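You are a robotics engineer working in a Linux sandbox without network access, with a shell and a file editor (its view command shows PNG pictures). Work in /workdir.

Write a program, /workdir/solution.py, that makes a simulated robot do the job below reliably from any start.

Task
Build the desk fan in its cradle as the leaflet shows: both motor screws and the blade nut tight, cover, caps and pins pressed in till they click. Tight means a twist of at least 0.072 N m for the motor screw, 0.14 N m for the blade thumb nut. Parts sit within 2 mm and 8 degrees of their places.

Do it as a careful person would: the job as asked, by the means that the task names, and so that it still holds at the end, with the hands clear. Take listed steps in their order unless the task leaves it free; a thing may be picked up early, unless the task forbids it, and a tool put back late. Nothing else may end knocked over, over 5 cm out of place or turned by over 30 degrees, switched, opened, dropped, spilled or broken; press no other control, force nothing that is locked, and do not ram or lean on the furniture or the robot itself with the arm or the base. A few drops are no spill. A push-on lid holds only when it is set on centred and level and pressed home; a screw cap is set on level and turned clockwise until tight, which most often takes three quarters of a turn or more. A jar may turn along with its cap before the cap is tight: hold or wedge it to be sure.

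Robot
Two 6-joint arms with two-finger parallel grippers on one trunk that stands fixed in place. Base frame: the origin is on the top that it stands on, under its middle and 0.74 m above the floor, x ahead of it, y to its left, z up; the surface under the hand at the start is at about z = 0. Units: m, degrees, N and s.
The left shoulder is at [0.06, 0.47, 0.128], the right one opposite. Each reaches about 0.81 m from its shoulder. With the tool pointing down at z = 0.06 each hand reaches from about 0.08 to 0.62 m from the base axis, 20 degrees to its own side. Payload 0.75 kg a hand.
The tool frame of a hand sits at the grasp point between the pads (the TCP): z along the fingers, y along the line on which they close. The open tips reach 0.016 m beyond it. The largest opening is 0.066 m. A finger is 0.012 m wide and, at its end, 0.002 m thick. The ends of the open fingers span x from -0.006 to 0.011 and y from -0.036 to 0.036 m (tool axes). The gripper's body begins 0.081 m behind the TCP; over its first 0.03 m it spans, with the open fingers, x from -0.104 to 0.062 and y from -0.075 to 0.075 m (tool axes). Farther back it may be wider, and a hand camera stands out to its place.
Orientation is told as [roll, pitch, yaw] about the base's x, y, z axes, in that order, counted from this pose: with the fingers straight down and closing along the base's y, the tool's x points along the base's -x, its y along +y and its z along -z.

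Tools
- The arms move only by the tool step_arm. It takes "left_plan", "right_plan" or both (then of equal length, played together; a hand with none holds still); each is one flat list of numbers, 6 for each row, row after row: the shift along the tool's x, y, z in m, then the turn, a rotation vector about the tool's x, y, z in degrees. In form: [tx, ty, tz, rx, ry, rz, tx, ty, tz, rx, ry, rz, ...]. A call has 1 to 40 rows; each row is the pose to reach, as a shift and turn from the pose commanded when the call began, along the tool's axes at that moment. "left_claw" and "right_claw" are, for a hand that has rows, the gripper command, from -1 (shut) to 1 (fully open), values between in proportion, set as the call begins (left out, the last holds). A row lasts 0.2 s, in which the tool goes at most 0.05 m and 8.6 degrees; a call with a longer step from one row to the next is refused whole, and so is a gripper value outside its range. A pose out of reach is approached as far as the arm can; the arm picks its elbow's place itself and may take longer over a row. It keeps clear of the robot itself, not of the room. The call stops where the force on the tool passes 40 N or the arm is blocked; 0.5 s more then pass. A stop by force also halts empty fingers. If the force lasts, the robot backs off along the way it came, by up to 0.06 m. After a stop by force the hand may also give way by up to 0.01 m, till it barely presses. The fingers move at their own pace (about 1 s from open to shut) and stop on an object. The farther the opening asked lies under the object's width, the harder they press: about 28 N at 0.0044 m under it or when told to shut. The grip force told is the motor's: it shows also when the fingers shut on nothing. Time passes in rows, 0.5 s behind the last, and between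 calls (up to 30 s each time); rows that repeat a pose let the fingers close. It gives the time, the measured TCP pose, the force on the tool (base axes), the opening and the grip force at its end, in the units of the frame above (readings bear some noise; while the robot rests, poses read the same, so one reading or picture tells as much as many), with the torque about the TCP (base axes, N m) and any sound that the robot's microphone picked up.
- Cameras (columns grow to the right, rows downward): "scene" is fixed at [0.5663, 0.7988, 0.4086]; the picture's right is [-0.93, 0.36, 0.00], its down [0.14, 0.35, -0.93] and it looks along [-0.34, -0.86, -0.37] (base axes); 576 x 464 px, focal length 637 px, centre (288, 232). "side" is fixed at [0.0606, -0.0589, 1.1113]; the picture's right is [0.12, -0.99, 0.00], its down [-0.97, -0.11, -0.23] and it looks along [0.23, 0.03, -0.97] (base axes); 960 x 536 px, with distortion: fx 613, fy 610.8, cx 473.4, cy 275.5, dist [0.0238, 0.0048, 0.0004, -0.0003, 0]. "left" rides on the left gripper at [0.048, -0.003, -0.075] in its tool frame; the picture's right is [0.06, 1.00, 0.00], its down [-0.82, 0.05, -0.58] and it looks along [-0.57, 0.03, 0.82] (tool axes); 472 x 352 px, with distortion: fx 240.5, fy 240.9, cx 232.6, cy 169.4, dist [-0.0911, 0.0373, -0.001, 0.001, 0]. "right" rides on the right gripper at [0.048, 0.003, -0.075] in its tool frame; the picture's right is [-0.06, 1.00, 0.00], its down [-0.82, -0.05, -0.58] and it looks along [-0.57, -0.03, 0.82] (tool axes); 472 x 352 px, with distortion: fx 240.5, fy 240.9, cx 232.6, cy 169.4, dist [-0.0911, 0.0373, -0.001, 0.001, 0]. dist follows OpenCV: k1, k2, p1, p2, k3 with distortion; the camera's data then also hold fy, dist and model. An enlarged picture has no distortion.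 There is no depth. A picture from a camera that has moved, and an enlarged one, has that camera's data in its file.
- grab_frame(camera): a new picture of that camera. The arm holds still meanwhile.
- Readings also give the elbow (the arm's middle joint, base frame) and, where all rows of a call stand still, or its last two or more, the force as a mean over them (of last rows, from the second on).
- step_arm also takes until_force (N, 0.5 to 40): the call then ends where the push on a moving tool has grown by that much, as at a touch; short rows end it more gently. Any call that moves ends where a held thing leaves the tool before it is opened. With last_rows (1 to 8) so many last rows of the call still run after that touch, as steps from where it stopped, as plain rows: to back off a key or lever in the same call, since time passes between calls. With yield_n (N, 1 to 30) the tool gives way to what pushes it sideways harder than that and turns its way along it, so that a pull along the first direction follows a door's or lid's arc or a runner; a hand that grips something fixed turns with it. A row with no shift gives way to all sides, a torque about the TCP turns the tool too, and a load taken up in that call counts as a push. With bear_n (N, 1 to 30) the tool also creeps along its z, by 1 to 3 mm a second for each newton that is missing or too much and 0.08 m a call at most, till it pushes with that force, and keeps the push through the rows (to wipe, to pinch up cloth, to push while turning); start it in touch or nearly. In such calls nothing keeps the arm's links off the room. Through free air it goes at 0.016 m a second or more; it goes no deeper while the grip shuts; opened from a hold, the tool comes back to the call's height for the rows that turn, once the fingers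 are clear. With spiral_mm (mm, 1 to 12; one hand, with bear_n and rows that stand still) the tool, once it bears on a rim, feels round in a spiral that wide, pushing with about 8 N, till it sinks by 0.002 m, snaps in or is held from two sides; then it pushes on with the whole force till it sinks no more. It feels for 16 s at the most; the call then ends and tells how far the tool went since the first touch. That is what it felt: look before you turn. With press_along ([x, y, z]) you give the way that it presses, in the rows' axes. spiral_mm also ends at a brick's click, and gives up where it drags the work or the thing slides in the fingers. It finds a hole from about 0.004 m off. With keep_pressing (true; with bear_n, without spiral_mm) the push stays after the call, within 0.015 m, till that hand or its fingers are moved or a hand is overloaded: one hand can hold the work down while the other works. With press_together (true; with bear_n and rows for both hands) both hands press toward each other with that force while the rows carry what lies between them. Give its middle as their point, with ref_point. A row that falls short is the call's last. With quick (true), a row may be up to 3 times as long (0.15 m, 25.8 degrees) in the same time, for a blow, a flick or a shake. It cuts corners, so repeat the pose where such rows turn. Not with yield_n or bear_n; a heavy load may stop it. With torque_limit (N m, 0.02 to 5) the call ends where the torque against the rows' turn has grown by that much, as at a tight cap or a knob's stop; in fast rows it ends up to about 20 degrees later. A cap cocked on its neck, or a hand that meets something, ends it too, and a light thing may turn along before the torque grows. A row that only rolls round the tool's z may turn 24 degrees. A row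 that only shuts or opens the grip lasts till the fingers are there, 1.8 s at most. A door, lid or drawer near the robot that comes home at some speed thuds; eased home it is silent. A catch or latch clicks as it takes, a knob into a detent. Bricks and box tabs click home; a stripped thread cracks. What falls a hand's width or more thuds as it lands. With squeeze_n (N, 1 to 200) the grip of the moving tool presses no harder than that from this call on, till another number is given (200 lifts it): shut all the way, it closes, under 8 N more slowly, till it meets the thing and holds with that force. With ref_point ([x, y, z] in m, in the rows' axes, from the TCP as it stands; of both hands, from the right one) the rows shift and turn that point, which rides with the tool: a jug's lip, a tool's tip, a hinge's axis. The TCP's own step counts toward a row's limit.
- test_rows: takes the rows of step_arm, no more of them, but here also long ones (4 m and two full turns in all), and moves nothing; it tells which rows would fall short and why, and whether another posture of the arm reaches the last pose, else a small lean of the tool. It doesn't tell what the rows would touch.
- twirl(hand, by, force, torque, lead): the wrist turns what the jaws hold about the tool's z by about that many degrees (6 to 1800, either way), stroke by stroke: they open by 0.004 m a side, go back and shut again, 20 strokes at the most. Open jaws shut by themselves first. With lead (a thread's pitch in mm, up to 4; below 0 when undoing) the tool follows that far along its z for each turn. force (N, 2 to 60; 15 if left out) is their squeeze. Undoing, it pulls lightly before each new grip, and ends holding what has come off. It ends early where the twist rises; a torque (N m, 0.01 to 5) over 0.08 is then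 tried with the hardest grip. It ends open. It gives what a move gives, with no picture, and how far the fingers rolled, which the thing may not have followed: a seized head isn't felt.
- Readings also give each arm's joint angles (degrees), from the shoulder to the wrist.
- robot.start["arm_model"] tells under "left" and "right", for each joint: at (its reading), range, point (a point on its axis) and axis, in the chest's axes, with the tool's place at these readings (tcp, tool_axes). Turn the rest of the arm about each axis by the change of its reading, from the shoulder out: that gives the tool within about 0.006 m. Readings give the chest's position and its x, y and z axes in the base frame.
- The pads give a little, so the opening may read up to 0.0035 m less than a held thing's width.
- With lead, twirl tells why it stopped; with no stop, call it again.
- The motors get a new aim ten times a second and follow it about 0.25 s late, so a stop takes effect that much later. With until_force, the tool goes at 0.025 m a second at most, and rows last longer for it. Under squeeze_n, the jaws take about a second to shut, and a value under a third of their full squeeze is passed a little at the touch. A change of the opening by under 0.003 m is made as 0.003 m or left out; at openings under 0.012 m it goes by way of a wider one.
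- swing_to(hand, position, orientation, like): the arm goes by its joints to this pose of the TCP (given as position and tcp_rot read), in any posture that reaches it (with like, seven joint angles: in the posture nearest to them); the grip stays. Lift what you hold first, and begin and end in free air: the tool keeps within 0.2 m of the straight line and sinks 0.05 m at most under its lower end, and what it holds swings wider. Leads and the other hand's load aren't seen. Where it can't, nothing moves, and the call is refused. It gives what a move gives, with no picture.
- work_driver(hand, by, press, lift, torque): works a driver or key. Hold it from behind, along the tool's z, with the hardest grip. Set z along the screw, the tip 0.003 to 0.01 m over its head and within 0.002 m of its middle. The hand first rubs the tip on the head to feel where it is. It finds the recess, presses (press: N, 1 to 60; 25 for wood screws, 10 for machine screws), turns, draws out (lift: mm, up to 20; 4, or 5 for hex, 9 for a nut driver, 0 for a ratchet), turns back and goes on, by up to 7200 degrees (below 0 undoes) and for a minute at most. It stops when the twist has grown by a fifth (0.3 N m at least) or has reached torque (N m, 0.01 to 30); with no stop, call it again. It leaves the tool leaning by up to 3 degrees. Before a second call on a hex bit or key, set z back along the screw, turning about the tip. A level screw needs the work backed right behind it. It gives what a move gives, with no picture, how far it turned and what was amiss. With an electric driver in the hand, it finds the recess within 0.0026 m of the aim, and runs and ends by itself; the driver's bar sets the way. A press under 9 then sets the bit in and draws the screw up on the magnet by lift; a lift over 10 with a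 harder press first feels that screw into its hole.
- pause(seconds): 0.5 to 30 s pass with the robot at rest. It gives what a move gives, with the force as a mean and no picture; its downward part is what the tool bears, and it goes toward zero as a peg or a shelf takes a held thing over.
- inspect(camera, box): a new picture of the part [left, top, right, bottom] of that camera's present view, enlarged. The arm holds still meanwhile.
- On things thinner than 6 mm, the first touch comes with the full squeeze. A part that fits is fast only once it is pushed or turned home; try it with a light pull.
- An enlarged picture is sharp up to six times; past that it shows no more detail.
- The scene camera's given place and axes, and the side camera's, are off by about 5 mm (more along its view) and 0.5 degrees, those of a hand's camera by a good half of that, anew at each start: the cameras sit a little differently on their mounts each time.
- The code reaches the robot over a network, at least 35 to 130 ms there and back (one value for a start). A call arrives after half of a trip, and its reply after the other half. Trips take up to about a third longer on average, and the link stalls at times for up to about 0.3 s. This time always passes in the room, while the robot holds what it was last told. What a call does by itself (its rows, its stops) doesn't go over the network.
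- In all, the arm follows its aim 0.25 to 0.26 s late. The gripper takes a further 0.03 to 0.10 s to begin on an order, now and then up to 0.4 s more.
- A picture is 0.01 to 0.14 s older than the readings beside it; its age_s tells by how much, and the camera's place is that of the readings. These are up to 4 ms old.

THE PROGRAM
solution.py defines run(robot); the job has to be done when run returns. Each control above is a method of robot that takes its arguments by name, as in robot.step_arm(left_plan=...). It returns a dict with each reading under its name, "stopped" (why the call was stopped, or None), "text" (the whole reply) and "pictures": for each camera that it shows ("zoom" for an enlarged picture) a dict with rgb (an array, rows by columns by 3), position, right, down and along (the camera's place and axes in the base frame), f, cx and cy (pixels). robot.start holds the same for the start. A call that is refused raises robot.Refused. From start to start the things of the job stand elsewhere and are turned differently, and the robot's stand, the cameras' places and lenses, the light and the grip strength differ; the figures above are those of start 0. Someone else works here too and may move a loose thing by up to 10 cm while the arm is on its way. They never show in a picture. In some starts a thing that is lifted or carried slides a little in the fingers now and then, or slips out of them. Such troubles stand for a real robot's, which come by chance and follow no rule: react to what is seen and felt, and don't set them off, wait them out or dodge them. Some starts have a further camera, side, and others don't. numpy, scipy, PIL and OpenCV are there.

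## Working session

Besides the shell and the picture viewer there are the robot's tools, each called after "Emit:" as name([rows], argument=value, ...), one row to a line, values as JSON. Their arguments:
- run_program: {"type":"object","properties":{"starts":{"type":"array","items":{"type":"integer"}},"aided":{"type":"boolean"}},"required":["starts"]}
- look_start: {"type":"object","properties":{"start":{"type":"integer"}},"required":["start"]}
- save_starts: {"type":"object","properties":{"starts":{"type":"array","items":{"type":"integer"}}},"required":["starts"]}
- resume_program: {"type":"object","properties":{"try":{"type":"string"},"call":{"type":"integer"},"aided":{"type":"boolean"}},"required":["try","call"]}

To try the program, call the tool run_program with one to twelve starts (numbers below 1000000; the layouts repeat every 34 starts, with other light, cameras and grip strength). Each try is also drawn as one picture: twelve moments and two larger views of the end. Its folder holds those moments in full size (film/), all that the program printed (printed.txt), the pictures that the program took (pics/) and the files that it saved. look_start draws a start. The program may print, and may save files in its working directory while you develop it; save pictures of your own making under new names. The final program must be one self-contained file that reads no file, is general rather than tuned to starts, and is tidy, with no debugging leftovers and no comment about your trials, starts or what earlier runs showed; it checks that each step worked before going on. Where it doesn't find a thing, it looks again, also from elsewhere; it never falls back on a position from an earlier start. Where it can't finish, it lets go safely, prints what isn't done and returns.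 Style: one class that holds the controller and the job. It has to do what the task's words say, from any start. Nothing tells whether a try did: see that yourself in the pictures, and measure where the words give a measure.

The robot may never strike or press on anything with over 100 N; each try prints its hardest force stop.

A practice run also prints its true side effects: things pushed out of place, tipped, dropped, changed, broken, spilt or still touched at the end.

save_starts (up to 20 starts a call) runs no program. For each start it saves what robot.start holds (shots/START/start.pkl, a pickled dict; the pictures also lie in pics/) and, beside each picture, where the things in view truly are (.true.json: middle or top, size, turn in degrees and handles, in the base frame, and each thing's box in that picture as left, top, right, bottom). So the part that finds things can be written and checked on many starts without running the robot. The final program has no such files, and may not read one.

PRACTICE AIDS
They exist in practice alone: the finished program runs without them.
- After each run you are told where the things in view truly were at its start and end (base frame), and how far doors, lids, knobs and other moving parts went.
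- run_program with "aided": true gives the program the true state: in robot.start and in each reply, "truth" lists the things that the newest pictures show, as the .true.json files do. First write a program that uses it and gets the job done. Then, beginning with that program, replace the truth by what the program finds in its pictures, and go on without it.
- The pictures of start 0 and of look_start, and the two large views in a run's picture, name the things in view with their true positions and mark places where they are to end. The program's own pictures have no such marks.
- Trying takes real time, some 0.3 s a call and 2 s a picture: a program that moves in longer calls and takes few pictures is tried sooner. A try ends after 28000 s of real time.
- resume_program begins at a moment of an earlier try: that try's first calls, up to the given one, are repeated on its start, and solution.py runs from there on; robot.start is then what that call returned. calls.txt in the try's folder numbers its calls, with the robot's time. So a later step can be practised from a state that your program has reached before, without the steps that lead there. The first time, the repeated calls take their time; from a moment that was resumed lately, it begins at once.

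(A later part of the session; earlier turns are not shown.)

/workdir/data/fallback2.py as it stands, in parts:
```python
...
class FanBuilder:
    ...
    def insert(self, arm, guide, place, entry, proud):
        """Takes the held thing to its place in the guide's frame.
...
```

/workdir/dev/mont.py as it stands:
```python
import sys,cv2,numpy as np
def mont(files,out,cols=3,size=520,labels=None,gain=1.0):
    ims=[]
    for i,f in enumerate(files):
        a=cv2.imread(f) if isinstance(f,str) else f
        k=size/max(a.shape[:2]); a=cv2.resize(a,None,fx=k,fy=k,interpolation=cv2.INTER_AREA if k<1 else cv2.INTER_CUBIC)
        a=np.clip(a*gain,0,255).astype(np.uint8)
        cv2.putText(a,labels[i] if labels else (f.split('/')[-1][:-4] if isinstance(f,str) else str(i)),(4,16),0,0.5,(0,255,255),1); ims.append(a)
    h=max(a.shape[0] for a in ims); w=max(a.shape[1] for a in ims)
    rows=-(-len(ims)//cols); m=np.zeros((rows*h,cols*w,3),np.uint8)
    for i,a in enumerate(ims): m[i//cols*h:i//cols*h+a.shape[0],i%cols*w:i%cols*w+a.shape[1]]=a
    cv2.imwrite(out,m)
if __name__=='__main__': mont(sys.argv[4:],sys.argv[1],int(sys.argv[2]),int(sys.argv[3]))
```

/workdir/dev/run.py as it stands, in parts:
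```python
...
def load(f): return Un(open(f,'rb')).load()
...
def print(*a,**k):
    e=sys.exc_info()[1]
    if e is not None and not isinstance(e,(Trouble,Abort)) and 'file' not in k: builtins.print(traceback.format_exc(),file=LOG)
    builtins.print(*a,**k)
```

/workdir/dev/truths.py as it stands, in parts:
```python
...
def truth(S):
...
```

View /workdir/v/a.png

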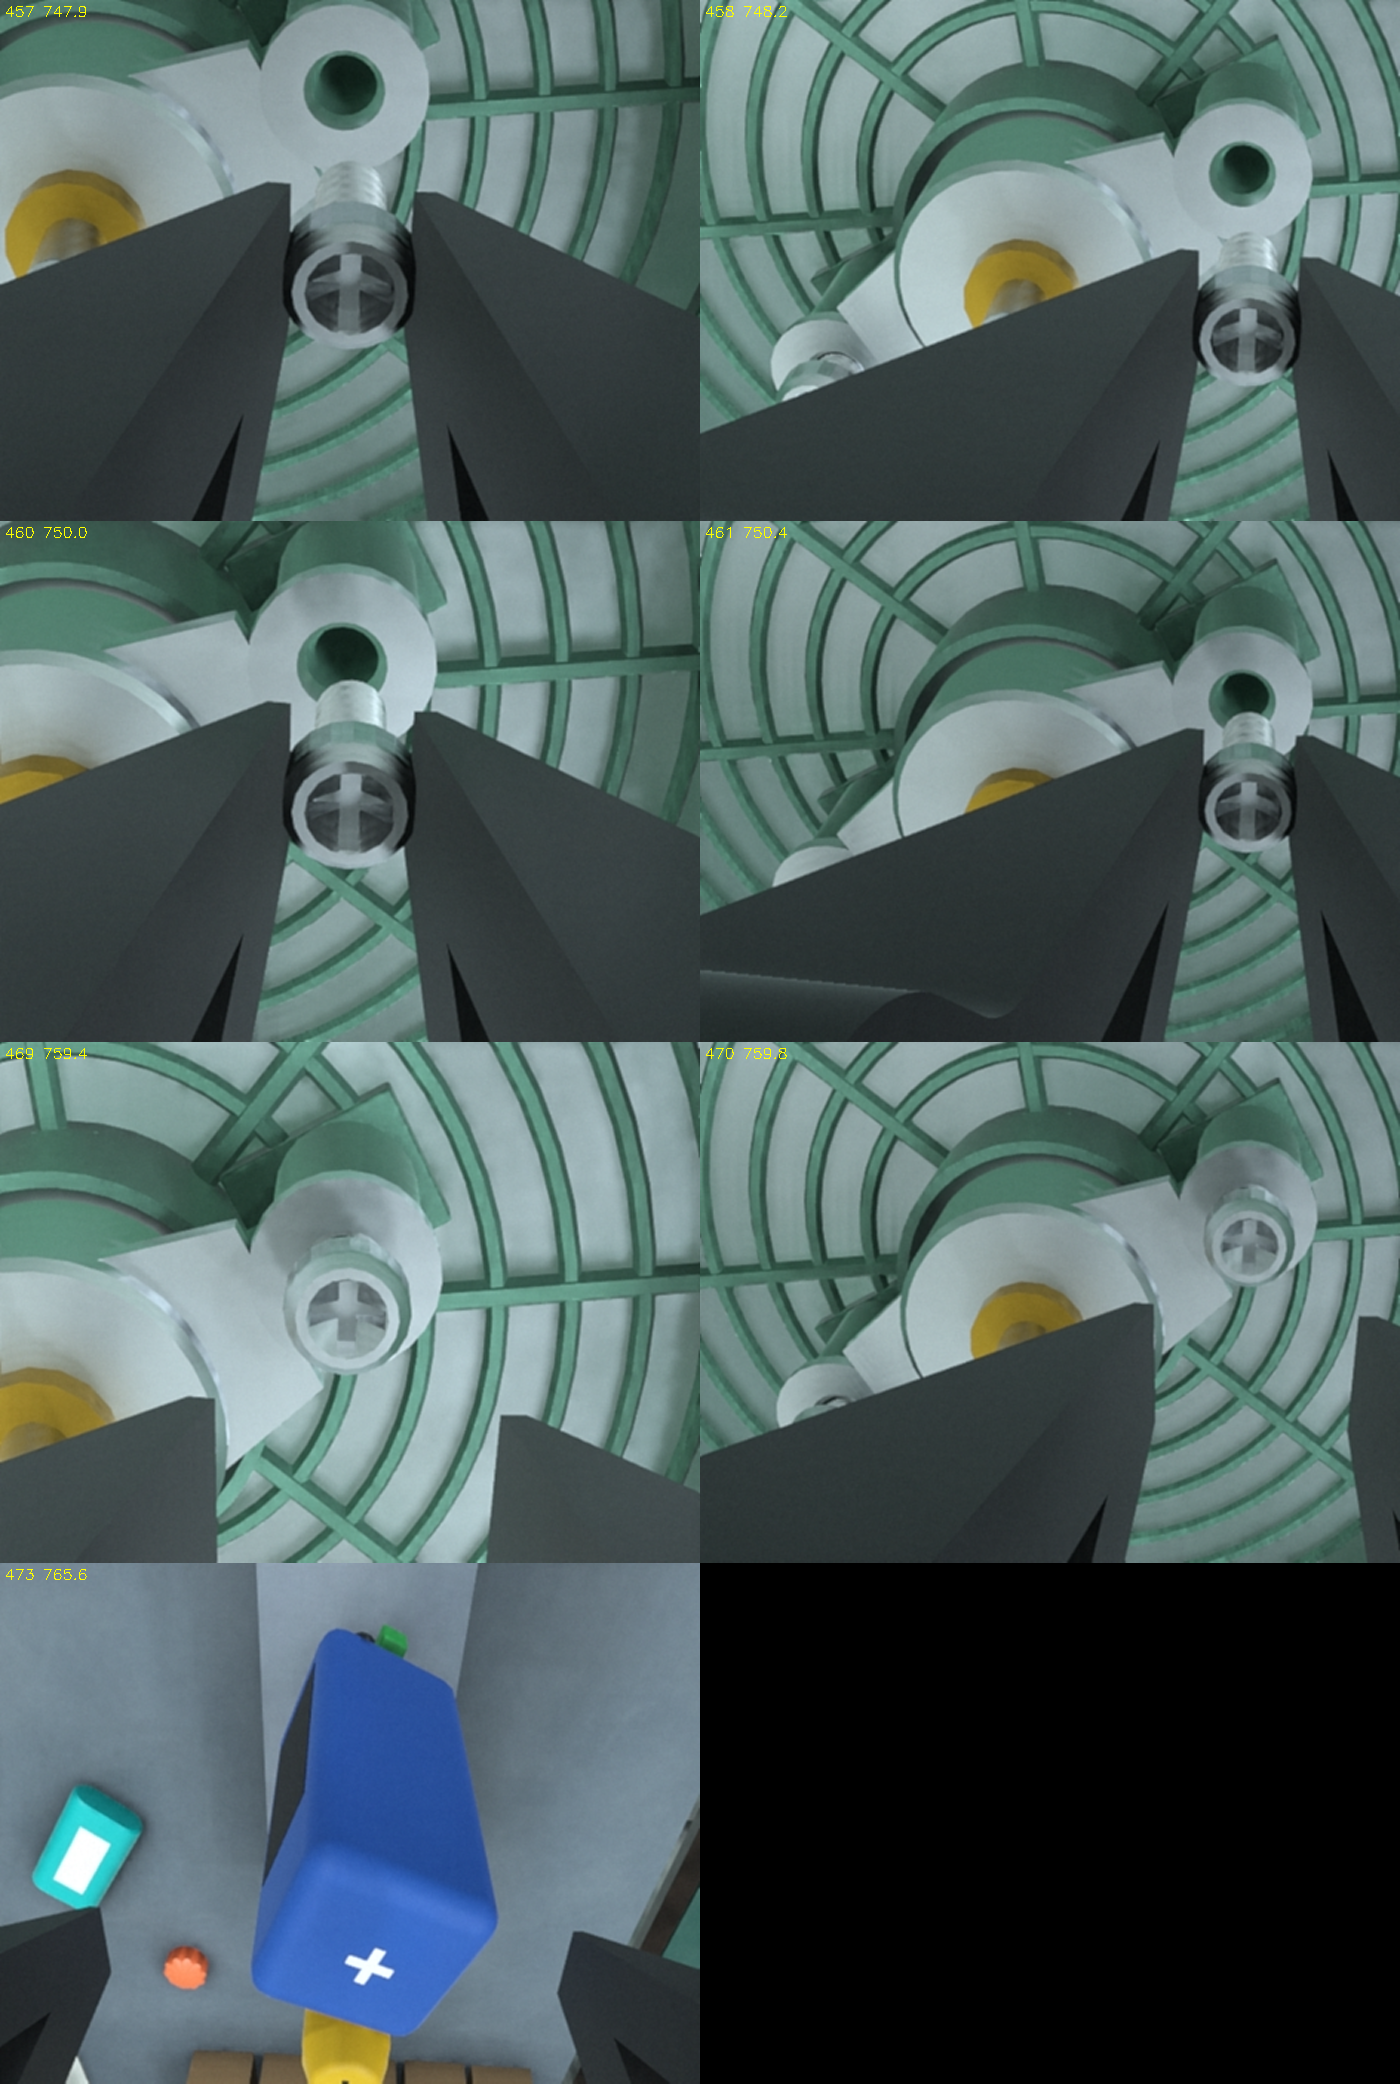

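```bash
cd /workdir; ls shots | tr '\n' ' '; cat dev/truths.py; cat dev/py; cat src/30_vision.py
```

```text
0 1 10 11 12 13 14 15 16 17 18 19 2 20 21 22 23 3 4 5 6 7 8 9 import json,glob,numpy as np
def truth(S):
    out={}
    for f in glob.glob(f'/workdir/shots/{S%34}/pics/*.true.json'):
        for t in json.load(open(f))['things']: out[(t['name'],tuple(t['centre']))]=t
    T=list(out.values()); scr=[t for t in T if t['name']=='motor screw']
    if not scr: scr=[dict(centre=[.45,.055,0]),0][:1]*2
    off=np.array([scr[0]['centre'][0]-.133,max(t['centre'][1] for t in scr)-.1,0])
    if len(scr)==1 and off[1]<-.06: off[1]+=.04
    for t in T: t['w']=np.array(t['centre'])-off
    return T,off
#!/bin/bash
# runs python from stdin inside dev with ol imported
cd /workdir/dev; (echo "from ol import *"; cat) > /workdir/dev/_t.py; python3 /workdir/dev/_t.py "$@"
    # ---------------------------------------------------------- edge fitting

    @staticmethod
    def project(picture, points):
        """Pixels and depths of points."""
        seen = apply(picture.view, points)
        depth = np.maximum(seen[..., 2], 1e-3)
        return seen[..., :2] / depth[..., None] * picture.f + picture.centre, depth

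    @staticmethod
    def hides(model, points, eye):
        """Whether the model stands between the eye and each point (all in its frame)."""
        way = unit(eye - points)
        if not model.top:
            probes = points[:, None] + way[:, None] * np.arange(0.8, 34, 1.2)[:, None] * MM
            hidden = np.zeros(len(points), bool)
            for a, b, ra, rb, _ in model.tubes:
                share = (probes - a) @ (b - a) / norm(b - a) ** 2
                off = norm(probes - a - share[..., None] * (b - a))
                hidden |= ((share > 0) & (share < 1) & (off < ra + (rb - ra) * share - 0.35 * MM)).any(1)
            return hidden
        rise = np.maximum(way[:, 2], 0.05)
        near = np.maximum((model.floor - points[:, 2]) / rise, 1.2 * MM)
        far = np.minimum((model.top - points[:, 2]) / rise, norm(eye - points))
        run = near[:, None] + np.maximum(far - near, 0)[:, None] * np.linspace(0, 1, 48) ** 1.5
        probes = points[:, None] + way[:, None] * run[..., None]
        cells = np.clip(np.round(probes[..., :2] / MM * 2 + 400).astype(int), 0, 799)
        return (model.relief[cells[..., 1], cells[..., 0]] > probes[..., 2] + 0.3 * MM).any(1)

    @staticmethod
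    def behind_fingers(picture, points):
        """Whether a finger stands between the camera and each point."""
        both = np.vstack([inverse(picture.view)[:3, 3], points])
        hidden = np.zeros(len(points), bool)
        for (tool, width), side in itertools.product(picture.hands, (1, -1)):
            local = apply(inverse(tool), both) * (1, side, 1) - (0, width / 2, 0)
            outside = local @ FINGER_WEDGE[:, :3].T - FINGER_WEDGE[:, 3]
            at_eye, at_point = outside[0], outside[1:]
            slope = at_point - at_eye
            cut = -at_eye / np.where(np.abs(slope) < 1e-12, 1e-12, slope)
            enter = np.where(slope < 0, cut, 0).max(1)
            leave = np.where(slope >= 0, cut, 1).min(1)
            hidden |= np.maximum(enter, 0) < np.minimum(leave, 1)
        return hidden

    def edges(self, model, pose, picture, screens=()):
        """The model's edge points that the picture can show, with tangents and tints."""
        eye = inverse(picture.view @ pose)[:3, 3]
        points, tangents, tints = [model.points], [model.tangents], [model.tints]
        for a, b, ra, rb, tint in model.tubes:
            axis = unit(b - a)
            across = eye - a - axis * ((eye - a) @ axis)
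            lean = (ra + (rb - ra) * ((eye - a) @ axis) / norm(b - a)) / max(norm(across), 1e-6)
            if abs(lean) < 0.9:
                count = max(int(norm(b - a) / model.step), 2)
                share = ((np.arange(count) + 0.5) / count)[:, None]
                for side in (1, -1):
                    out = unit(across) * lean + side * np.cross(axis, unit(across)) * np.sqrt(1 - lean ** 2)
                    start, end = a + out * ra, b + out * rb
                    points.append(start + (end - start) * share)
                    tangents.append(np.tile(side * unit(end - start), (count, 1)))
                    tints.append(np.tile(tint, (count, 1)))
        points, tangents, tints = np.vstack(points), np.vstack(tangents), np.vstack(tints)
        pixels, depth = self.project(picture, apply(pose, points))
        shown = (pixels > 4).all(1) & (pixels < np.array(picture.image.shape[1::-1]) - 5).all(1) & (depth > 0.02)
        points, tangents, tints = points[shown], tangents[shown], tints[shown]
        shown = ~self.hides(model, points, eye) & ~self.behind_fingers(picture, apply(pose, points))
        for other, place in screens:
            into = inverse(place) @ pose
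            shown &= ~self.hides(other, apply(into, points), apply(into, eye))
        return points[shown], tangents[shown], tints[shown]

    def outline(self, picture, pose, points, tangents):
        """Pixels, outward normals and pixels per metre of edge points."""
        pixels, depth = self.project(picture, apply(pose, points))
        along = unit(self.project(picture, apply(pose, points + tangents * 1e-4))[0] - pixels)
        return pixels, np.c_[-along[:, 1], along[:, 0]], picture.f / depth

    @staticmethod
    def slopes(picture, pixels, normals, span):
        """How the colour falls across each edge point, up to a span (px) either way, and the sharp part of that."""
        along = np.c_[normals[:, 1], -normals[:, 0]]
        line = pixels[:, None] + normals[:, None] * np.arange(-span - 1, span + 2)[:, None]
        profile = 0
        for aside in (-1.5, 0, 1.5):
            at = (line + aside * along[:, None]).astype(np.float32)
            strip = cv2.remap(picture.image, at, None, cv2.INTER_LINEAR, borderMode=cv2.BORDER_REPLICATE)
            profile = profile + strip / np.float32(3)
        fall = profile[:, :-2] - profile[:, 2:]
        return fall, fall - cv2.blur(fall, (7, 1), borderType=cv2.BORDER_REPLICATE)

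    def proof(self, model, pose, picture, screens):
        """The number of the model's edge points at which an edge stands out from the picture's grain."""
        points, tangents, _ = self.edges(model, pose, picture, screens)
        if len(points) < 6:
            return 0.0
        sharp = norm(cv2.blur(self.slopes(picture, *self.outline(picture, pose, points, tangents)[:2], 13)[1], (1, 5)))
        return np.clip((sharp[:, 12:15].max(1) / (np.median(sharp) + 0.01) - 2.5) / 1.5, 0, 1).sum()

    def match(self, picture, pixels, normals, tints, reach):
        """For each edge point the offset (px) and contrast of the best edge within its reach (px)."""
        span = int(np.clip(np.ceil(reach.max()), 2, 40)) + 2
        fall, sharp = self.slopes(picture, pixels, normals, span + 1)
        fall = np.where(tints.any(1)[:, None], np.einsum("nkc,nc->nk", fall, tints), norm(sharp) * 1.5)
        before, here, after = fall[:, :-2], fall[:, 1:-1], fall[:, 2:]
        offsets = np.arange(-span, span + 1)
        peak = (here > before) & (here >= after) & (np.abs(offsets) <= reach[:, None] + 1)
        strong = np.maximum(np.where(peak, here, 0).max(1, keepdims=True), 1e-6)
        merit = np.where(peak, np.minimum(here / strong, 0.6), 0) * np.exp(-(offsets / reach[:, None]) ** 2)
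        rows, best = np.arange(len(pixels)), merit.argmax(1)
        a, b, c = before[rows, best], here[rows, best], after[rows, best]
        fine = np.clip((a - c) / np.minimum(2 * (a - 2 * b + c), -1e-6), -0.5, 0.5)
        return offsets[best] + fine, np.where(merit[rows, best] > 0, b, 0)

    def fit(self, model, pictures, guess, slack, reach, screens=(), prior=None):
        """Fits the model's pose to the pictures.

        slack: how far (mm, degrees; the model's axes) it may lie from the prior pose.
        reach: how far (mm) from the guess its edges are sought at first.
        The result tells the share of the edges that were found, the share found exactly, a merit
        to choose among fits by, and how sure the pose is.
        """
        pose, prior = guess, guess if prior is None else prior
        stiffness = 1 / np.r_[np.array(slack, float) * UNITS, model.doubt] ** 2
        result = SimpleNamespace(pose=guess, share=0.0, count=0, shown=0, exact=0.0, merit=0.0, grip=np.zeros((6, 6)))
        reaches = [reach] + [r for r in (4.0, 2.5, 1.5, 1.0) if r < reach] + [0.7, 0.6]
        for number, reach in enumerate(reaches):
            if number in (0, 2):
                sets = [(p, *self.edges(model, pose, p, screens)) for p in pictures]
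                sets = [s for s in sets if len(s[1])]
            if not sets:
                return result
            rows, misses, contrasts, noises = [], [], [], []
            for picture, points, tangents, tints in sets:
                pixels, normals, scale = self.outline(picture, pose, points, tangents)
                offset, contrast = self.match(picture, pixels, normals, tints, np.maximum(reach * MM * scale, 1.5))
                to_camera = picture.view @ pose
                seen = apply(to_camera, points)
                pull = np.c_[normals, -(normals * seen[:, :2]).sum(1) / seen[:, 2]] @ to_camera[:3, :3]
                rows.append(np.c_[pull, np.cross(points, pull), (pull * (points - model.middle)).sum(1)])
                misses.append(offset / scale)
                contrasts.append(contrast)
                noises.append(np.hypot(0.25 / scale, 0.08 * MM))
            rows, misses, contrasts, noises = (np.concatenate(x) for x in (rows, misses, contrasts, noises))
            trust = np.clip((contrasts - 1.0) / 4.0, 0, 1)
            away, change = np.r_[step_of(inverse(prior) @ pose), 0], np.zeros(7)
            for limit in (1.2, 0.8, 0.6, 0.45):
                limit = np.maximum(limit * reach * MM, 4 * noises)
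                weight = trust * np.clip(1 - ((misses - rows @ change) / limit) ** 2, 0, 1) ** 2 / (3 * noises) ** 2
                grip = rows.T @ (rows * weight[:, None])
                change = np.linalg.solve(grip + np.diag(stiffness), rows.T @ (weight * misses) - stiffness * away)
            pose = pose @ motion(change[:6])
        off = np.abs(misses - rows @ change) / noises
        found, exact = trust * (off < 3), trust * np.exp(-off ** 2 / 2)
        return SimpleNamespace(pose=pose, share=found.mean(), count=found.sum(), shown=len(found), exact=exact.mean(),
                               merit=exact.sum() * exact.mean(), grip=grip[:6, :6])

    def search(self, model, picture, guess, radius, yaws, grain, keep=3, screens=()):
        """The best few poses among the guess shifted (mm) and turned on the level."""
        pivot = shift(*apply(guess, model.middle))
        blur = max(0.55 * grain * MM * picture.f / self.project(picture, pivot[:3, 3])[1], 0.6)
        shrink = min(1.0, 1.2 / blur)
        image = cv2.resize(picture.image, None, fx=shrink, fy=shrink, interpolation=cv2.INTER_AREA)
        image = cv2.GaussianBlur(image, (0, 0), blur * shrink)
        fine = min(1.0, 2.2 * shrink)
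        edges = self.grain_of(cv2.resize(picture.image, None, fx=fine, fy=fine, interpolation=cv2.INTER_AREA))
        edges = cv2.resize(cv2.GaussianBlur(edges, (0, 0), blur * fine), image.shape[1::-1]) * max(blur * fine, 1) * 1.5
        slopes = np.dstack([cv2.Sobel(image, cv2.CV_32F, 1, 0) / 4, cv2.Sobel(image, cv2.CV_32F, 0, 1) / 4, edges])
        slopes[[0, -1]] = slopes[:, [0, -1]] = 0
        side = np.arange(-int(radius / grain), int(radius / grain) + 1) * grain * MM
        grid = np.array([(x, y, 0) for x in side for y in side if np.hypot(x, y) <= radius * MM + 1e-9])
        found, listed = [], np.inf
        for yaw in yaws:
            pose = pivot @ turn(z=yaw) @ inverse(pivot) @ guess
            if abs(yaw - listed) > 20:
                listed, shown = yaw, self.edges(model, pose, picture, screens)
                points, tangents, tints = (x[::max(len(shown[0]) // 90, 1)] for x in shown)
            if len(points) < 8:
                continue
            x, y = self.outline(picture, pose, points, tangents)[1].T
            pixels = self.project(picture, apply(pose, points) + grid[:, None])[0]
            at = np.round((pixels + 0.5) * shrink - 0.5).astype(int)
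            slope = slopes[np.clip(at[..., 1], 0, len(image) - 1), np.clip(at[..., 0], 0, image.shape[1] - 1)]
            fall = -((slope[..., :3] * x[:, None] + slope[..., 3:6] * y[:, None]) * tints).sum(2)
            sharp = slope[..., 6] * (x * x - y * y) + slope[..., 7] * 2 * x * y
            score = np.where(tints.any(1), fall / (np.abs(fall) + 4), sharp).mean(1)
            found.append((score.max(), shift(*grid[score.argmax()]) @ pose, points))
        best = []
        for _, pose, points in sorted(found, key=lambda item: -item[0]):
            if all(norm(apply(pose, points) - apply(other, points)).max() > 4 * grain * MM for other in best):
                best.append(pose)
            if len(best) == keep:
                break
        return best
```

```bash
cd /workdir; dev/py <<'E'
from truths import truth
for S in range(24):
    T,off=truth(S)
    print(S,[(t['name'],np.round(t['w']*1000,1).tolist(),t['yaw'],t.get('tilt')) for t in T if 'driver' in t['name'] and 'stand' not in t['name']])
E
python3 -c "
import json
d=json.load(open('/workdir/shots/0/pics/000_side.true.json'))
for t in d['things']: print(t['name'],t.get('centre'),t.get('size'),t.get('yaw'))"
```

```text
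0 []
1 [('electric cross screwdriver', [-5.0, 424.0, 159.0], 0.0, 0)]
2 [('electric cross screwdriver', [-5.0, 424.0, 159.0], 0.0, 0)]
3 [('electric cross screwdriver', [-5.0, 424.0, 159.0], 0.0, 0)]
4 []
5 []
6 []
7 [('electric cross screwdriver', [-5.0, 424.0, 159.0], 0.0, 0)]
8 [('electric cross screwdriver', [-5.0, 424.0, 159.0], 0.0, 0)]
9 []
10 [('electric cross screwdriver', [-3.0, 428.0, 159.0], -9.0, 2)]
11 [('electric cross screwdriver', [-5.0, 424.0, 159.0], 0.0, 0)]
12 []
13 [('electric cross screwdriver', [-5.0, 424.0, 159.0], 0.0, 0)]
14 []
15 []
16 []
17 []
18 [('electric cross screwdriver', [-5.0, 424.0, 159.0], 0.0, 0)]
19 []
20 []
21 []
22 [('electric cross screwdriver', [-5.0, 424.0, 159.0], 0.0, 0)]
23 []
desk fan housing [0.263, 0.192, 0.024] [0.14, 0.198, 0.047] 101.0
eared motor [0.438, 0.16, 0.023] [0.066, 0.028, 0.046] -11.0
fan rotor [0.535, -0.416, 0.005] [0.117, 0.121, 0.01] 44.0
battery pack [0.534, 0.258, 0.009] [0.066, 0.037, 0.018] 134.0
speed board [0.357, -0.207, 0.014] [0.044, 0.034, 0.028] 14.0
front guard [0.134, -0.222, 0.014] [0.14, 0.14, 0.028] 123.0
motor screw [0.45, 0.055, 0.03] [0.009, 0.009, 0.017] 0.0
motor screw [0.45, 0.015, 0.03] [0.009, 0.009, 0.017] 0.0
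push pin [0.408, -0.069, 0.005] [0.013, 0.013, 0.032] 146.0
push pin [0.311, -0.096, 0.013] [0.013, 0.013, 0.032] -54.0
push pin [0.332, -0.003, 0.013] [0.013, 0.013, 0.032] 149.0
push pin [0.439, -0.101, 0.011] [0.013, 0.013, 0.032] -13.0
blade thumb nut [0.415, 0.104, 0.007] [0.026, 0.025, 0.014] -22.0
battery cover [0.307, -0.406, 0.01] [0.14, 0.057, 0.019] 6.0
speed wheel cap [0.199, -0.36, 0.007] [0.028, 0.026, 0.013] 158.0
hub cap [0.194, -0.486, 0.005] [0.038, 0.037, 0.011] 43.0
```

Emit:
save_starts(starts=[24,25,26,27,28])

```text
shots/24: start.pkl, pics/000_scene.true.json, pics/000_right.true.json, pics/000_left.true.json, pics/000_side.true.json
shots/25: start.pkl, pics/000_scene.true.json, pics/000_right.true.json, pics/000_left.true.json, pics/000_side.true.json
shots/26: start.pkl, pics/000_scene.true.json, pics/000_right.true.json, pics/000_left.true.json, pics/000_side.true.json
shots/27: start.pkl, pics/000_scene.true.json, pics/000_right.true.json, pics/000_left.true.json, pics/000_side.true.json
shots/28: start.pkl, pics/000_scene.true.json, pics/000_right.true.json, pics/000_left.true.json, pics/000_side.true.json
```

```bash
cd /workdir; dev/py <<'E'
from truths import truth
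for S in range(24,29):
    T,off=truth(S)
    print(S,off,[(t['name'],np.round(t['w']*1000,1).tolist(),t['yaw'],t.get('tilt')) for t in T if 'driver' in t['name'] and 'stand' not in t['name']])
T,off=truth(28)
for t in T: print(t['name'],np.round(t['w']*1000,1).tolist(),t['yaw'],t.get('tilt'))
E
python3 - <<'E'
import cv2,glob
a=[cv2.imread(f'/workdir/shots/26/pics/000_{c}.png') for c in ('scene','side')]
import sys; sys.path.insert(0,'/workdir/dev')
from mont import mont
mont(a,'/workdir/v/a.png',2,900,['scene','side'])
E
```

```text
24 [ 0.32 -0.05  0.  ] []
25 [ 0.32 -0.05  0.  ] []
26 [ 0.32 -0.05  0.  ] [('cross screwdriver', [30.0, 476.0, 101.0], 0.0, 1), ('electric cross screwdriver', [-52.0, 478.0, 159.0], 68.0, 2)]
27 [ 0.32 -0.05  0.  ] []
28 [ 0.32 -0.05  0.  ] []
desk fan housing [-123.0, 262.0, 24.0] 114.0 0
eared motor [-127.0, 100.0, 23.0] -176.0 0
fan rotor [175.0, -447.0, 5.0] 38.0 0
battery pack [292.0, 275.0, 9.0] -160.0 0
speed board [71.0, -172.0, 14.0] -53.0 0
front guard [-159.0, -240.0, 14.0] -179.0 0
motor screw [133.0, 100.0, 30.0] 0.0 0
motor screw [133.0, 60.0, 30.0] 0.0 0
push pin [-110.0, -90.0, 5.0] 154.0 80
push pin [69.0, 66.0, 13.0] -100.0 80
push pin [160.0, 30.0, 8.0] 83.0 96
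push pin [44.0, 128.0, 5.0] 146.0 80
blade thumb nut [96.0, 126.0, 7.0] -67.0 0
battery cover [19.0, -260.0, 10.0] 1.0 0
speed wheel cap [248.0, -315.0, 7.0] 170.0 0
hub cap [-43.0, -436.0, 5.0] 56.0 0
```

View /workdir/v/a.png

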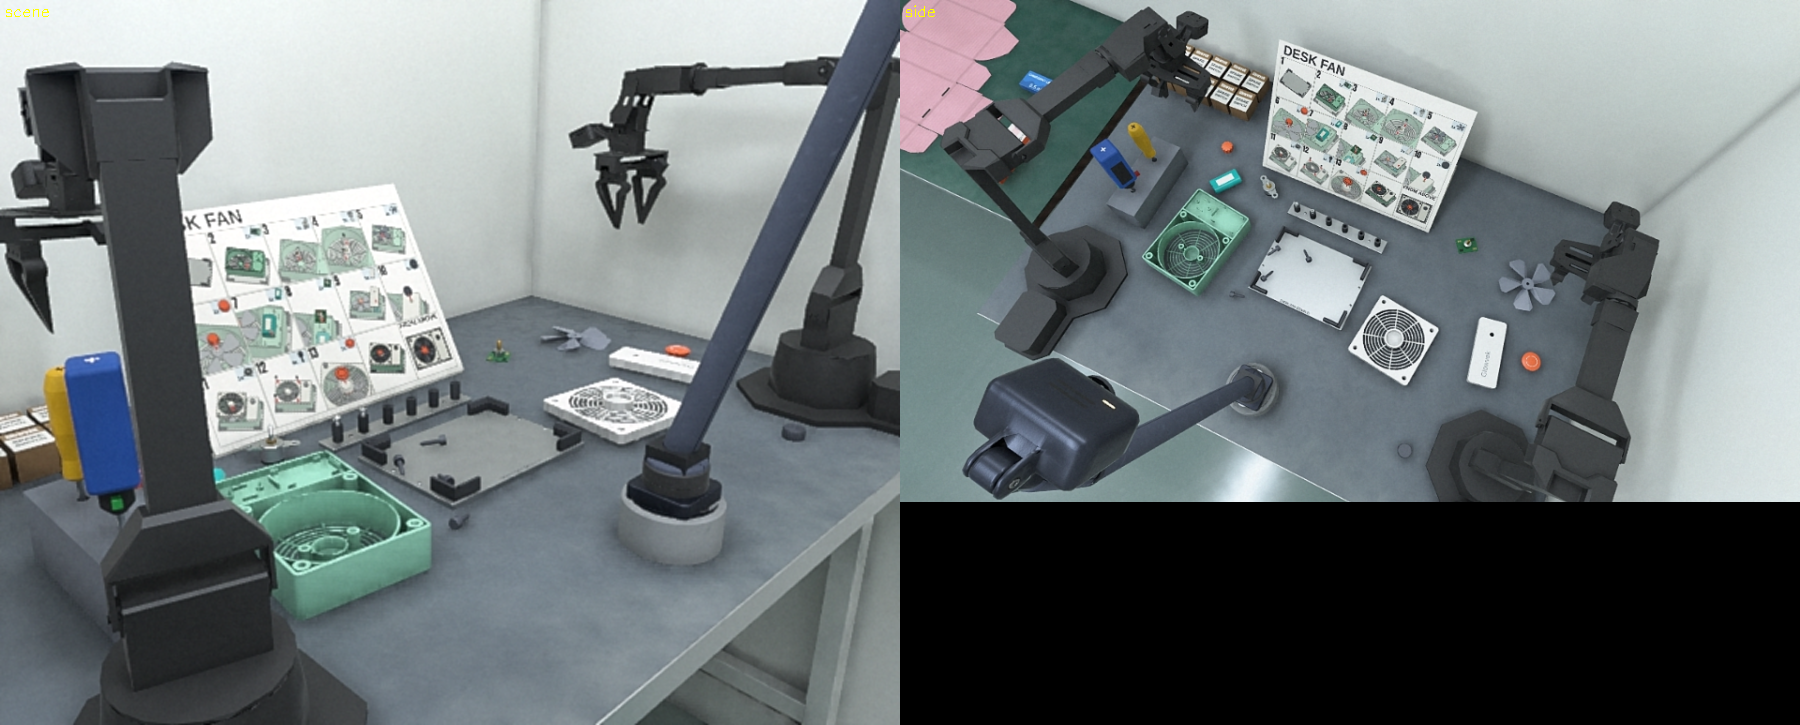

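```bash
cd /workdir; python3 -c "
import json
d=json.load(open('/workdir/shots/26/pics/000_side.true.json'))
for t in d['things']:
    if 'driver' in t['name']: print(t)"; cat dev/ol.py | head -60; grep -n "^24 \|^23 \|^22 " ck/index.txt | tail -5; ls ck | grep screws | tr '\n' ' '
```

```text
{'name': 'cross screwdriver', 'centre': [0.347, 0.431, 0.101], 'size': [0.032, 0.028, 0.19], 'yaw': 0.0, 'tilt': 1, 'foot_top_z': [0.006, 0.196], 'box': [243, 131, 273, 173]}
{'name': 'electric cross screwdriver', 'centre': [0.265, 0.433, 0.159], 'size': [0.042, 0.042, 0.134], 'yaw': 68.0, 'tilt': 2, 'foot_top_z': [0.091, 0.227], 'box': [202, 148, 253, 201]}
"""offline helpers for the world-frame code"""
import sys; sys.path.insert(0,'/workdir/dev')
import run as RUNMOD
from run import *
from mont import mont
from scipy.spatial import cKDTree
import inspect as _i
B=FanBuilder.__new__(FanBuilder)
def ck(name):
    b=FanBuilder.__new__(FanBuilder); b.__dict__.update(pickle.load(open(f'/workdir/ck/{name}.pkl','rb'))[1]); return b
def defaults(fn): return {k:v.default for k,v in _i.signature(fn).parameters.items()}
def overlay(p,items,scale=1,gain=1.0,crop=None,screens=(),rad=14):
    im=cv2.resize(np.clip(p.image*gain,0,255).astype(np.uint8)[:,:,::-1],None,fx=scale,fy=scale,interpolation=cv2.INTER_CUBIC).copy(); al=[]
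    for m,X in items:
        P,D,W=B.edges(m,X,p,screens)
        if not len(P): continue
        u,n,s=B.outline(p,X,P,D); o,c=B.match(p,u,n,W,np.maximum(0.7e-3*s,1.5)); al.append(u)
        for a,oo,cc,ss in zip(u,o,c,s):
            ok=cc>2.5 and abs(oo)<3*np.hypot(.25,.08e-3*ss)
            cv2.circle(im,tuple(np.round(((a+.5)*scale-.5)*16).astype(int)),rad,(255,0,255) if ok else (0,0,255) if cc>2.5 else (0,255,255),-1,cv2.LINE_AA,4)
    if crop is not None and al:
        u=np.vstack(al)*scale; lo=np.maximum(u.min(0)-crop,0).astype(int); hi=(u.max(0)+crop).astype(int); im=im[lo[1]:hi[1],lo[0]:hi[0]]
    return im.copy()
def rgb(p,gain=1): return np.clip(p.image*gain,0,255).astype(np.uint8)[:,:,::-1].copy()
def refine(fn,par,free,views,reach=(1.5,1.0,0.7,0.5,0.5),slack=(30,30,30,8,8,8),sig=2.0):
    """views: list of [pictures, pose]; fits the parameters named in free together with the poses"""
    par=dict(par); p0=np.array([par[k] for k in free],float)
    for rc in reach:
        m=fn(**par); ms=[fn(**dict(par,**{k:par[k]+1e-3})) for k in free]
        H=np.eye(len(free))/sig**2; g=(p0-[par[k] for k in free])/sig**2
        for v in views:
            r=B.fit(m,v[0],v[1],slack,rc); v[1]=r.pose; v[2:]=[r]
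            A=[];b=[];w=[]
            for p in v[0]:
                P,D,W=B.edges(m,v[1],p)
                if not len(P): continue
                u,n,s=B.outline(p,v[1],P,D); o,c=B.match(p,u,n,W,np.maximum(rc*1e-3*s,1.5))
                cols=[]
                for m2 in ms:
                    P2,_,_=B.edges(m2,v[1],p); d,i=cKDTree(P2).query(P)
                    u2=B.project(p,apply(v[1],P2[i]))[0]; cols.append(np.where(d<2e-5,((u2-u)*n).sum(1)/s*1e6,0))
                for k in range(6):
                    e=np.zeros(6); e[k]=1e-6; u2=B.project(p,apply(v[1]@motion(e),P))[0]; cols.append(((u2-u)*n).sum(1)/s*1e6)
                A.append(np.array(cols).T); b.append(o/s*1e3); nz=np.hypot(.25/s*1e3,.08)
                w.append(np.clip((c-1)/4,0,1)*np.clip(1-(o/s*1e3/np.maximum(rc,4*nz))**2,0,1)**2/(3*nz)**2)
            if not A: continue
            A=np.vstack(A);b=np.concatenate(b);w=np.concatenate(w); N=A.T@(A*w[:,None]); r=A.T@(w*b); k=len(free)
            N[k:,k:]+=np.diag(1/(np.array(slack)*np.r_[1,1,1,[17.45]*3])**2)
            S=N[:k,k:]@np.linalg.inv(N[k:,k:]); H+=N[:k,:k]-S@N[k:,:k]; g=g+r[:k]-S@r[k:]
        d=np.linalg.solve(H,g)
        for k,x in zip(free,d): par[k]+=float(x)
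    sd=np.sqrt(np.diag(np.linalg.inv(H)))
    print(', '.join(f'{k}={par[k]:.2f}({s:.2f})' for k,s in zip(free,sd)),'| share',[round(float(v[2].share),2) for v in views])
    return par
def unpack(p): p.image=p.image.astype(np.float32); return p
def closeups(name,starts=(0,5)):
    return [(t,unpack(p)) for S in starts for t,p in pickle.load(open(f'/workdir/data/close{S}.pkl','rb')) if name in t['name']]
def survey(S): return [unpack(p) for p in pickle.load(open(f'/workdir/data/sv{S}.pkl','rb'))]
def rect(p,X,z,xr,yr,s=0.15,grid=10,gain=1.0):
    xs=np.arange(xr[0],xr[1],s); ys=np.arange(yr[1],yr[0],-s)
325:22 battery 076_start22 972
326:22 board 076_start22 1027
327:22 cover 076_start22 1069
328:22 wheel 076_start22 1119
329:22 guard 076_start22 1160
0_screws.pkl 104_screws.pkl 105_screws.pkl 106_screws.pkl 108_screws.pkl 109_screws.pkl 10_screws.pkl 110_screws.pkl 111_screws.pkl 112_screws.pkl 113_screws.pkl 12_screws.pkl 13_screws.pkl 14_screws.pkl 15_screws.pkl 16_screws.pkl 17_screws.pkl 18_screws.pkl 19_screws.pkl 1_screws.pkl 20_screws.pkl 21_screws.pkl 22_screws.pkl 23_screws.pkl 2_screws.pkl 34_screws.pkl 3_screws.pkl 40_screws.pkl 43_screws.pkl 44_screws.pkl 45_screws.pkl 46_screws.pkl 47_screws.pkl 48_screws.pkl 4_screws.pkl 52_screws.pkl 54_screws.pkl 56_screws.pkl 57_screws.pkl 5_screws.pkl 69_screws.pkl 70_screws.pkl 71_screws.pkl 72_screws.pkl 73_screws.pkl 75_screws.pkl 77_screws.pkl 78_screws.pkl 79_screws.pkl 7_screws.pkl 80_screws.pkl 81_screws.pkl 82_screws.pkl 83_screws.pkl 84_screws.pkl 85_screws.pkl 86_screws.pkl 87_screws.pkl 88_screws.pkl 89_screws.pkl 90_screws.pkl 9_screws.pkl 
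```

```bash
cd /workdir; cat src/40_look.py; sed -n 1,142p src/00_head.py
```

```text
    # --------------------------------------------------------------- looking

    def picture(self, arm, points=None, margin=6.0, most=5.0):
        """An undistorted picture from a hand's camera, enlarged to the points with a margin (mm)."""
        size, lens = arm.size, arm.lens
        low, high = np.zeros(2), size
        if points is not None:
            seen = apply(inverse(self.tool(arm) @ arm.mount), points)
            depth = np.maximum(seen[:, 2:], 0.02)
            rays = np.clip(np.vstack([(seen[:, :2] + way * margin * MM) / depth for way in (1, -1)]), -1.2, 1.2)
            square = (rays ** 2).sum(1, keepdims=True)
            pixels = rays * (1 + lens["dist"][0] * square + lens["dist"][1] * square ** 2) * lens["f"]
            pixels = np.clip(pixels + (lens["cx"], lens["cy"]), 0, size)
            span = size * np.clip((np.ptp(pixels, axis=0) / size).max(), 1 / most, 1)
            low = np.clip((pixels.min(0) + pixels.max(0) - span) / 2, 0, size - span)
            high = low + span
        return self.snap(arm, low, high)

    def snap(self, arm, low, high):
        shot = self.robot.inspect(camera=arm.name, box=np.r_[low, high].tolist())["pictures"]["zoom"]
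        read = self.told_angles(arm, self.told_camera(shot) @ inverse(arm.told_mount))
        tool, mate = chain(arm.base, read + arm.zeros)[6], self.other(arm)
        image = shot["rgb"].astype(np.float32)
        return SimpleNamespace(image=cv2.GaussianBlur(image, (0, 0), 0.7), f=shot["f"], read=read, tool=tool,
                               centre=np.array([shot["cx"], shot["cy"]]) - 0.5, view=inverse(tool @ arm.mount),
                               hands=[(tool, arm.width), (self.tool(mate), mate.width)])

    @staticmethod
    def eye_pose(arm, target, distance, roll=0.0, slant=(0.0, 0.0), up=0.25):
        """The tool pose from which the camera sees the target, above the fingers, from that far.

        slant: the line of sight's lean (degrees) outward from the shoulder and to the left of that.
        roll: the camera's turn about that line; at 0 the fingers are on the shoulder's side.
        """
        out = np.degrees(np.arctan2(*(np.array(target) - arm.base[:3, 3])[1::-1]))
        sight = shift(*target) @ turn(z=out) @ turn(slant[1], -slant[0]) @ turn(z=roll - 90) @ turn(x=180)
        return sight @ shift(z=-distance) @ turn(x=-np.degrees(np.arctan(up))) @ inverse(arm.mount)

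    # ----------------------------------------------------------- calibration

    def match_readings(self):
        """Learns how the told places of the cameras go with the told tool poses."""
        steps = {arm.name: [] for arm in self.arms}
        for _ in range(4):
            self.note(self.robot.pause(seconds=1.5))
            for arm in self.arms:
                shot = self.robot.inspect(camera=arm.name, box=[0, 0, *arm.size.tolist()])["pictures"]["zoom"]
                expected = self.told_pose(arm.name) @ arm.told_mount
                steps[arm.name].append(step_of(inverse(expected) @ self.told_camera(shot)))
        for arm in self.arms:
            arm.told_mount = arm.told_mount @ motion(np.mean(steps[arm.name][1:], 0))

    def recalibrate(self, arm):
        """Fits the arm's errors to all its sights of the cradle."""
        reads = np.array([sight.read for sight in arm.sights])

        def misses(errors):
            base, zeros, mount = self.geometry(arm, errors)
            cameras = chain(base, reads + zeros)[:, 6] @ mount
            return np.array([sight.scale @ step_of(camera @ sight.cradle)
                             for sight, camera in zip(arm.sights, cameras)])

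        for number in range(6):
            miss = misses(arm.errors)
            trust = 1 / np.sqrt(1 + (miss ** 2).sum(1, keepdims=True) / (15 if number > 2 else np.inf))
            slopes = np.array([((misses(arm.errors + step) - miss) * trust).ravel() for step in np.eye(18) * 1e-6])
            rows, left = np.r_[slopes.T / 1e-6, np.diag(1 / DOUBT)], np.r_[(miss * trust).ravel(), arm.errors / DOUBT]
            arm.errors = arm.errors - np.linalg.lstsq(rows, left, rcond=None)[0]
        arm.base, arm.zeros, arm.mount = self.geometry(arm, arm.errors)
        self.note_stands()
        return (misses(arm.errors) ** 2).sum(1)

    def sight_cradle(self, arm):
        """Finds the cradle in a new picture and adds that to the arm's sights."""
        count = len(arm.sights)
        picture = self.picture(arm) if count < 2 else self.picture(arm, CRADLE.points, 25 if count < 4 else 8)
        tries = [(12, 2, (0,))] * (count > 3) + [(40, 3, (-4, 0, 4))] * (count > 0) + [(110, 4.5, range(-8, 9, 4))]
        for radius, grain, yaws in tries:
            fits = []
            for guess in self.search(CRADLE, picture, shift(), radius, yaws, grain):
                for lean in [(0, 0)] + [(4, 0), (-4, 0), (0, 4), (0, -4)] * (radius > 20):
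                    rough = self.fit(CRADLE, [picture], guess @ turn(*lean), (20, 20, 20, 5, 5, 5), 3 * grain)
                    fits.append(self.fit(CRADLE, [picture], rough.pose, (20, 20, 20, 5, 5, 5), 3))
            best = max(fits, key=lambda fit: fit.count, default=None)
            if best and best.share > 0.62 and best.count > 200:
                noise = 2 * np.linalg.inv(best.grip) + np.diag(np.repeat((0.25, 0.06), 3) * UNITS) ** 2
                arm.sights.append(SimpleNamespace(read=picture.read, cradle=picture.view @ best.pose,
                                                  scale=np.linalg.inv(np.linalg.cholesky(noise))))
                return self.recalibrate(arm)

    def calibrate(self, arm):
        """Looks at the cradle from many sides to learn where the arm and its camera truly are."""
        views = [(0.36, 0, (10, 0)), (0.34, 60, (15, 0)), (0.34, -60, (15, 0)), (0.3, 0, (-5, 15)), (0.3, 180, (15, 0)),
                 (0.27, 110, (30, -15)), (0.27, -110, (30, 15)), (0.3, 0, (30, -20)), (0.25, 90, (0, 10)),
                 (0.25, -90, (0, -10)), (0.24, 150, (-5, -12)), (0.24, -150, (35, 12)), (0.26, 30, (20, 25)),
                 (0.26, -30, (-5, -22)), (0.3, 75, (35, 0)), (0.3, -75, (5, 20)), (0.33, 20, (0, 0))]
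        for distance, roll, slant in views:
            for _ in range(40):
                goal = posture(arm.base, self.eye_pose(arm, (0.015, 0, 0), distance, roll, slant, 0.3))
                if goal is not None and self.room(arm, goal) > 0.03 and chain(arm.base, goal)[6, 2, 3] > 0.11:
                    self.travel(arm, goal, rest=2)
                    misses = self.sight_cradle(arm)
                    if misses is not None and (misses < 25).sum() >= 12:
                        return
                    break
                distance, roll = distance + self.random.normal(0.002, 0.01), roll + self.random.normal(0, 8)
                slant = slant + self.random.normal((1, 0), 3)
        if len(arm.sights) < 6:
            raise Trouble("the cradle wasn't found")

"""Builds the desk fan in its cradle, in the order of the leaflet.

The arms' readings are too rough for the fits, so every grasp and every
insertion is steered by the hand cameras: edge models of the parts are fitted
to enlarged pictures, which gives the pose of the target and of the held part
relative to the fingers.

Poses are 4 x 4 matrices in metres. Part drawings are in millimetres.
"""
import contextlib
import itertools
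from types import SimpleNamespace

import cv2
import numpy as np
from scipy.spatial.transform import Rotation

MM, DEG = 1e-3, np.pi / 180
UNITS = np.array([MM, MM, MM, DEG, DEG, DEG])
DOWN = np.diag([-1.0, 1.0, -1.0, 1.0])


# ---------------------------------------------------------------- geometry

def shift(x=0.0, y=0.0, z=0.0):
    pose = np.eye(4)
    pose[:3, 3] = x, y, z
    return pose


def turn(x=0.0, y=0.0, z=0.0):
    """The turn by a rotation vector in degrees."""
    return motion(np.radians([0, 0, 0, x, y, z]))


def motion(step):
    """The pose of a shift (m) and a rotation vector (rad)."""
    pose = shift(*step[:3])
    pose[:3, :3] = cv2.Rodrigues(np.array(step[3:], float))[0]
    return pose


def step_of(pose):
    return np.r_[pose[:3, 3], Rotation.from_matrix(pose[:3, :3]).as_rotvec()]


def inverse(pose):
    back = np.eye(4)
    back[:3, :3] = pose[:3, :3].T
    back[:3, 3] = -pose[:3, :3].T @ pose[:3, 3]
    return back


def apply(pose, points):
    return np.asarray(points) @ pose[:3, :3].T + pose[:3, 3]


def norm(vectors):
    return np.linalg.norm(vectors, axis=-1)


def unit(vectors):
    return vectors / np.maximum(norm(vectors), 1e-12)[..., None]


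def heading(pose):
    return np.degrees(np.arctan2(pose[1, 0], pose[0, 0]))


def tilt(pose):
    return np.degrees(np.arccos(np.clip(pose[2, 2], -1, 1)))


def lying(x, y, yaw=0.0, z=0.0):
    return shift(x, y, z) @ turn(z=yaw)


def lie(part, height, lean):
    """The pose of a part with its middle that high (mm) and its axis tilted that far."""
    return shift(z=height * MM) @ turn(y=lean) @ shift(*-part.model.middle)


def belly_down(pose):
    """The pose spun about its z till its x points as far up as it can."""
    return pose @ turn(z=np.degrees(np.arctan2(pose[2, 1], pose[2, 0])))


def raised(pose, height):
    return shift(z=height) @ pose


def blend(start, end, share):
    return start @ motion(step_of(inverse(start) @ end) * share)


def hinge(axis, angles):
    poses = np.tile(np.eye(4), np.shape(angles) + (1, 1))
    a, b = (axis + 1) % 3, (axis + 2) % 3
    poses[..., a, a] = poses[..., b, b] = np.cos(angles)
    poses[..., b, a], poses[..., a, b] = np.sin(angles), -np.sin(angles)
    return poses


# -------------------------------------------------------------------- arms
# Joint angles are in radians and count the same way round for both arms.

AXES, CRANK = (2, 1, 1, 0, 1, 0), 0.05955
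LINKS = (shift(), shift(), shift(CRANK, 0, 0.3) @ turn(y=-90), shift(0.3), shift(), shift())
FLANGE = shift(0.1997) @ turn(y=90)
LOWEST = np.radians([-150, -60, 20, -150, 14, -166])
HIGHEST = np.radians([150, 66, 165, 150, 120, 166])


def chain(base, angles):
    """The frames of the six joints and of the tool, for one or many postures."""
    frames, frame = [], base
    for link, axis, angle in zip(LINKS, AXES, np.moveaxis(np.asarray(angles), -1, 0)):
        frame = frame @ link @ hinge(axis, angle)
        frames.append(frame)
    return np.stack(frames + [frame @ FLANGE], -3)


def jacobian(frames, point):
    axes = frames[np.arange(6), :3, AXES]
    return np.r_[np.cross(axes, point - frames[:6, :3, 3]).T, axes.T]


def posture(base, pose):
    """The joint angles that reach the tool pose, or None."""
    wrist = inverse(base) @ pose @ inverse(FLANGE)
    (x, y, z), upper = wrist[:3, 3], np.hypot(CRANK, 0.3)
    cosine = (x * x + y * y + z * z - upper ** 2 - 0.09) / (0.6 * upper)
    if abs(cosine) > 1:
        return None
    bend, crank, waist = np.arccos(cosine), np.arctan2(CRANK, 0.3), np.arctan2(y, x)
    lift = np.arctan2(np.hypot(x, y), z) - np.arctan2(0.3 * np.sin(bend), upper + 0.3 * cosine)
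    rest = hinge(1, np.pi / 2 - lift - bend) @ hinge(2, -waist) @ wrist
    angles = np.array([waist, lift - crank, bend + crank, np.arctan2(rest[1, 0], -rest[2, 0]),
                       np.arccos(np.clip(rest[0, 0], -1, 1)), np.arctan2(rest[0, 1], rest[0, 2])])
    return angles if (angles > LOWEST).all() and (angles < HIGHEST).all() else None
```

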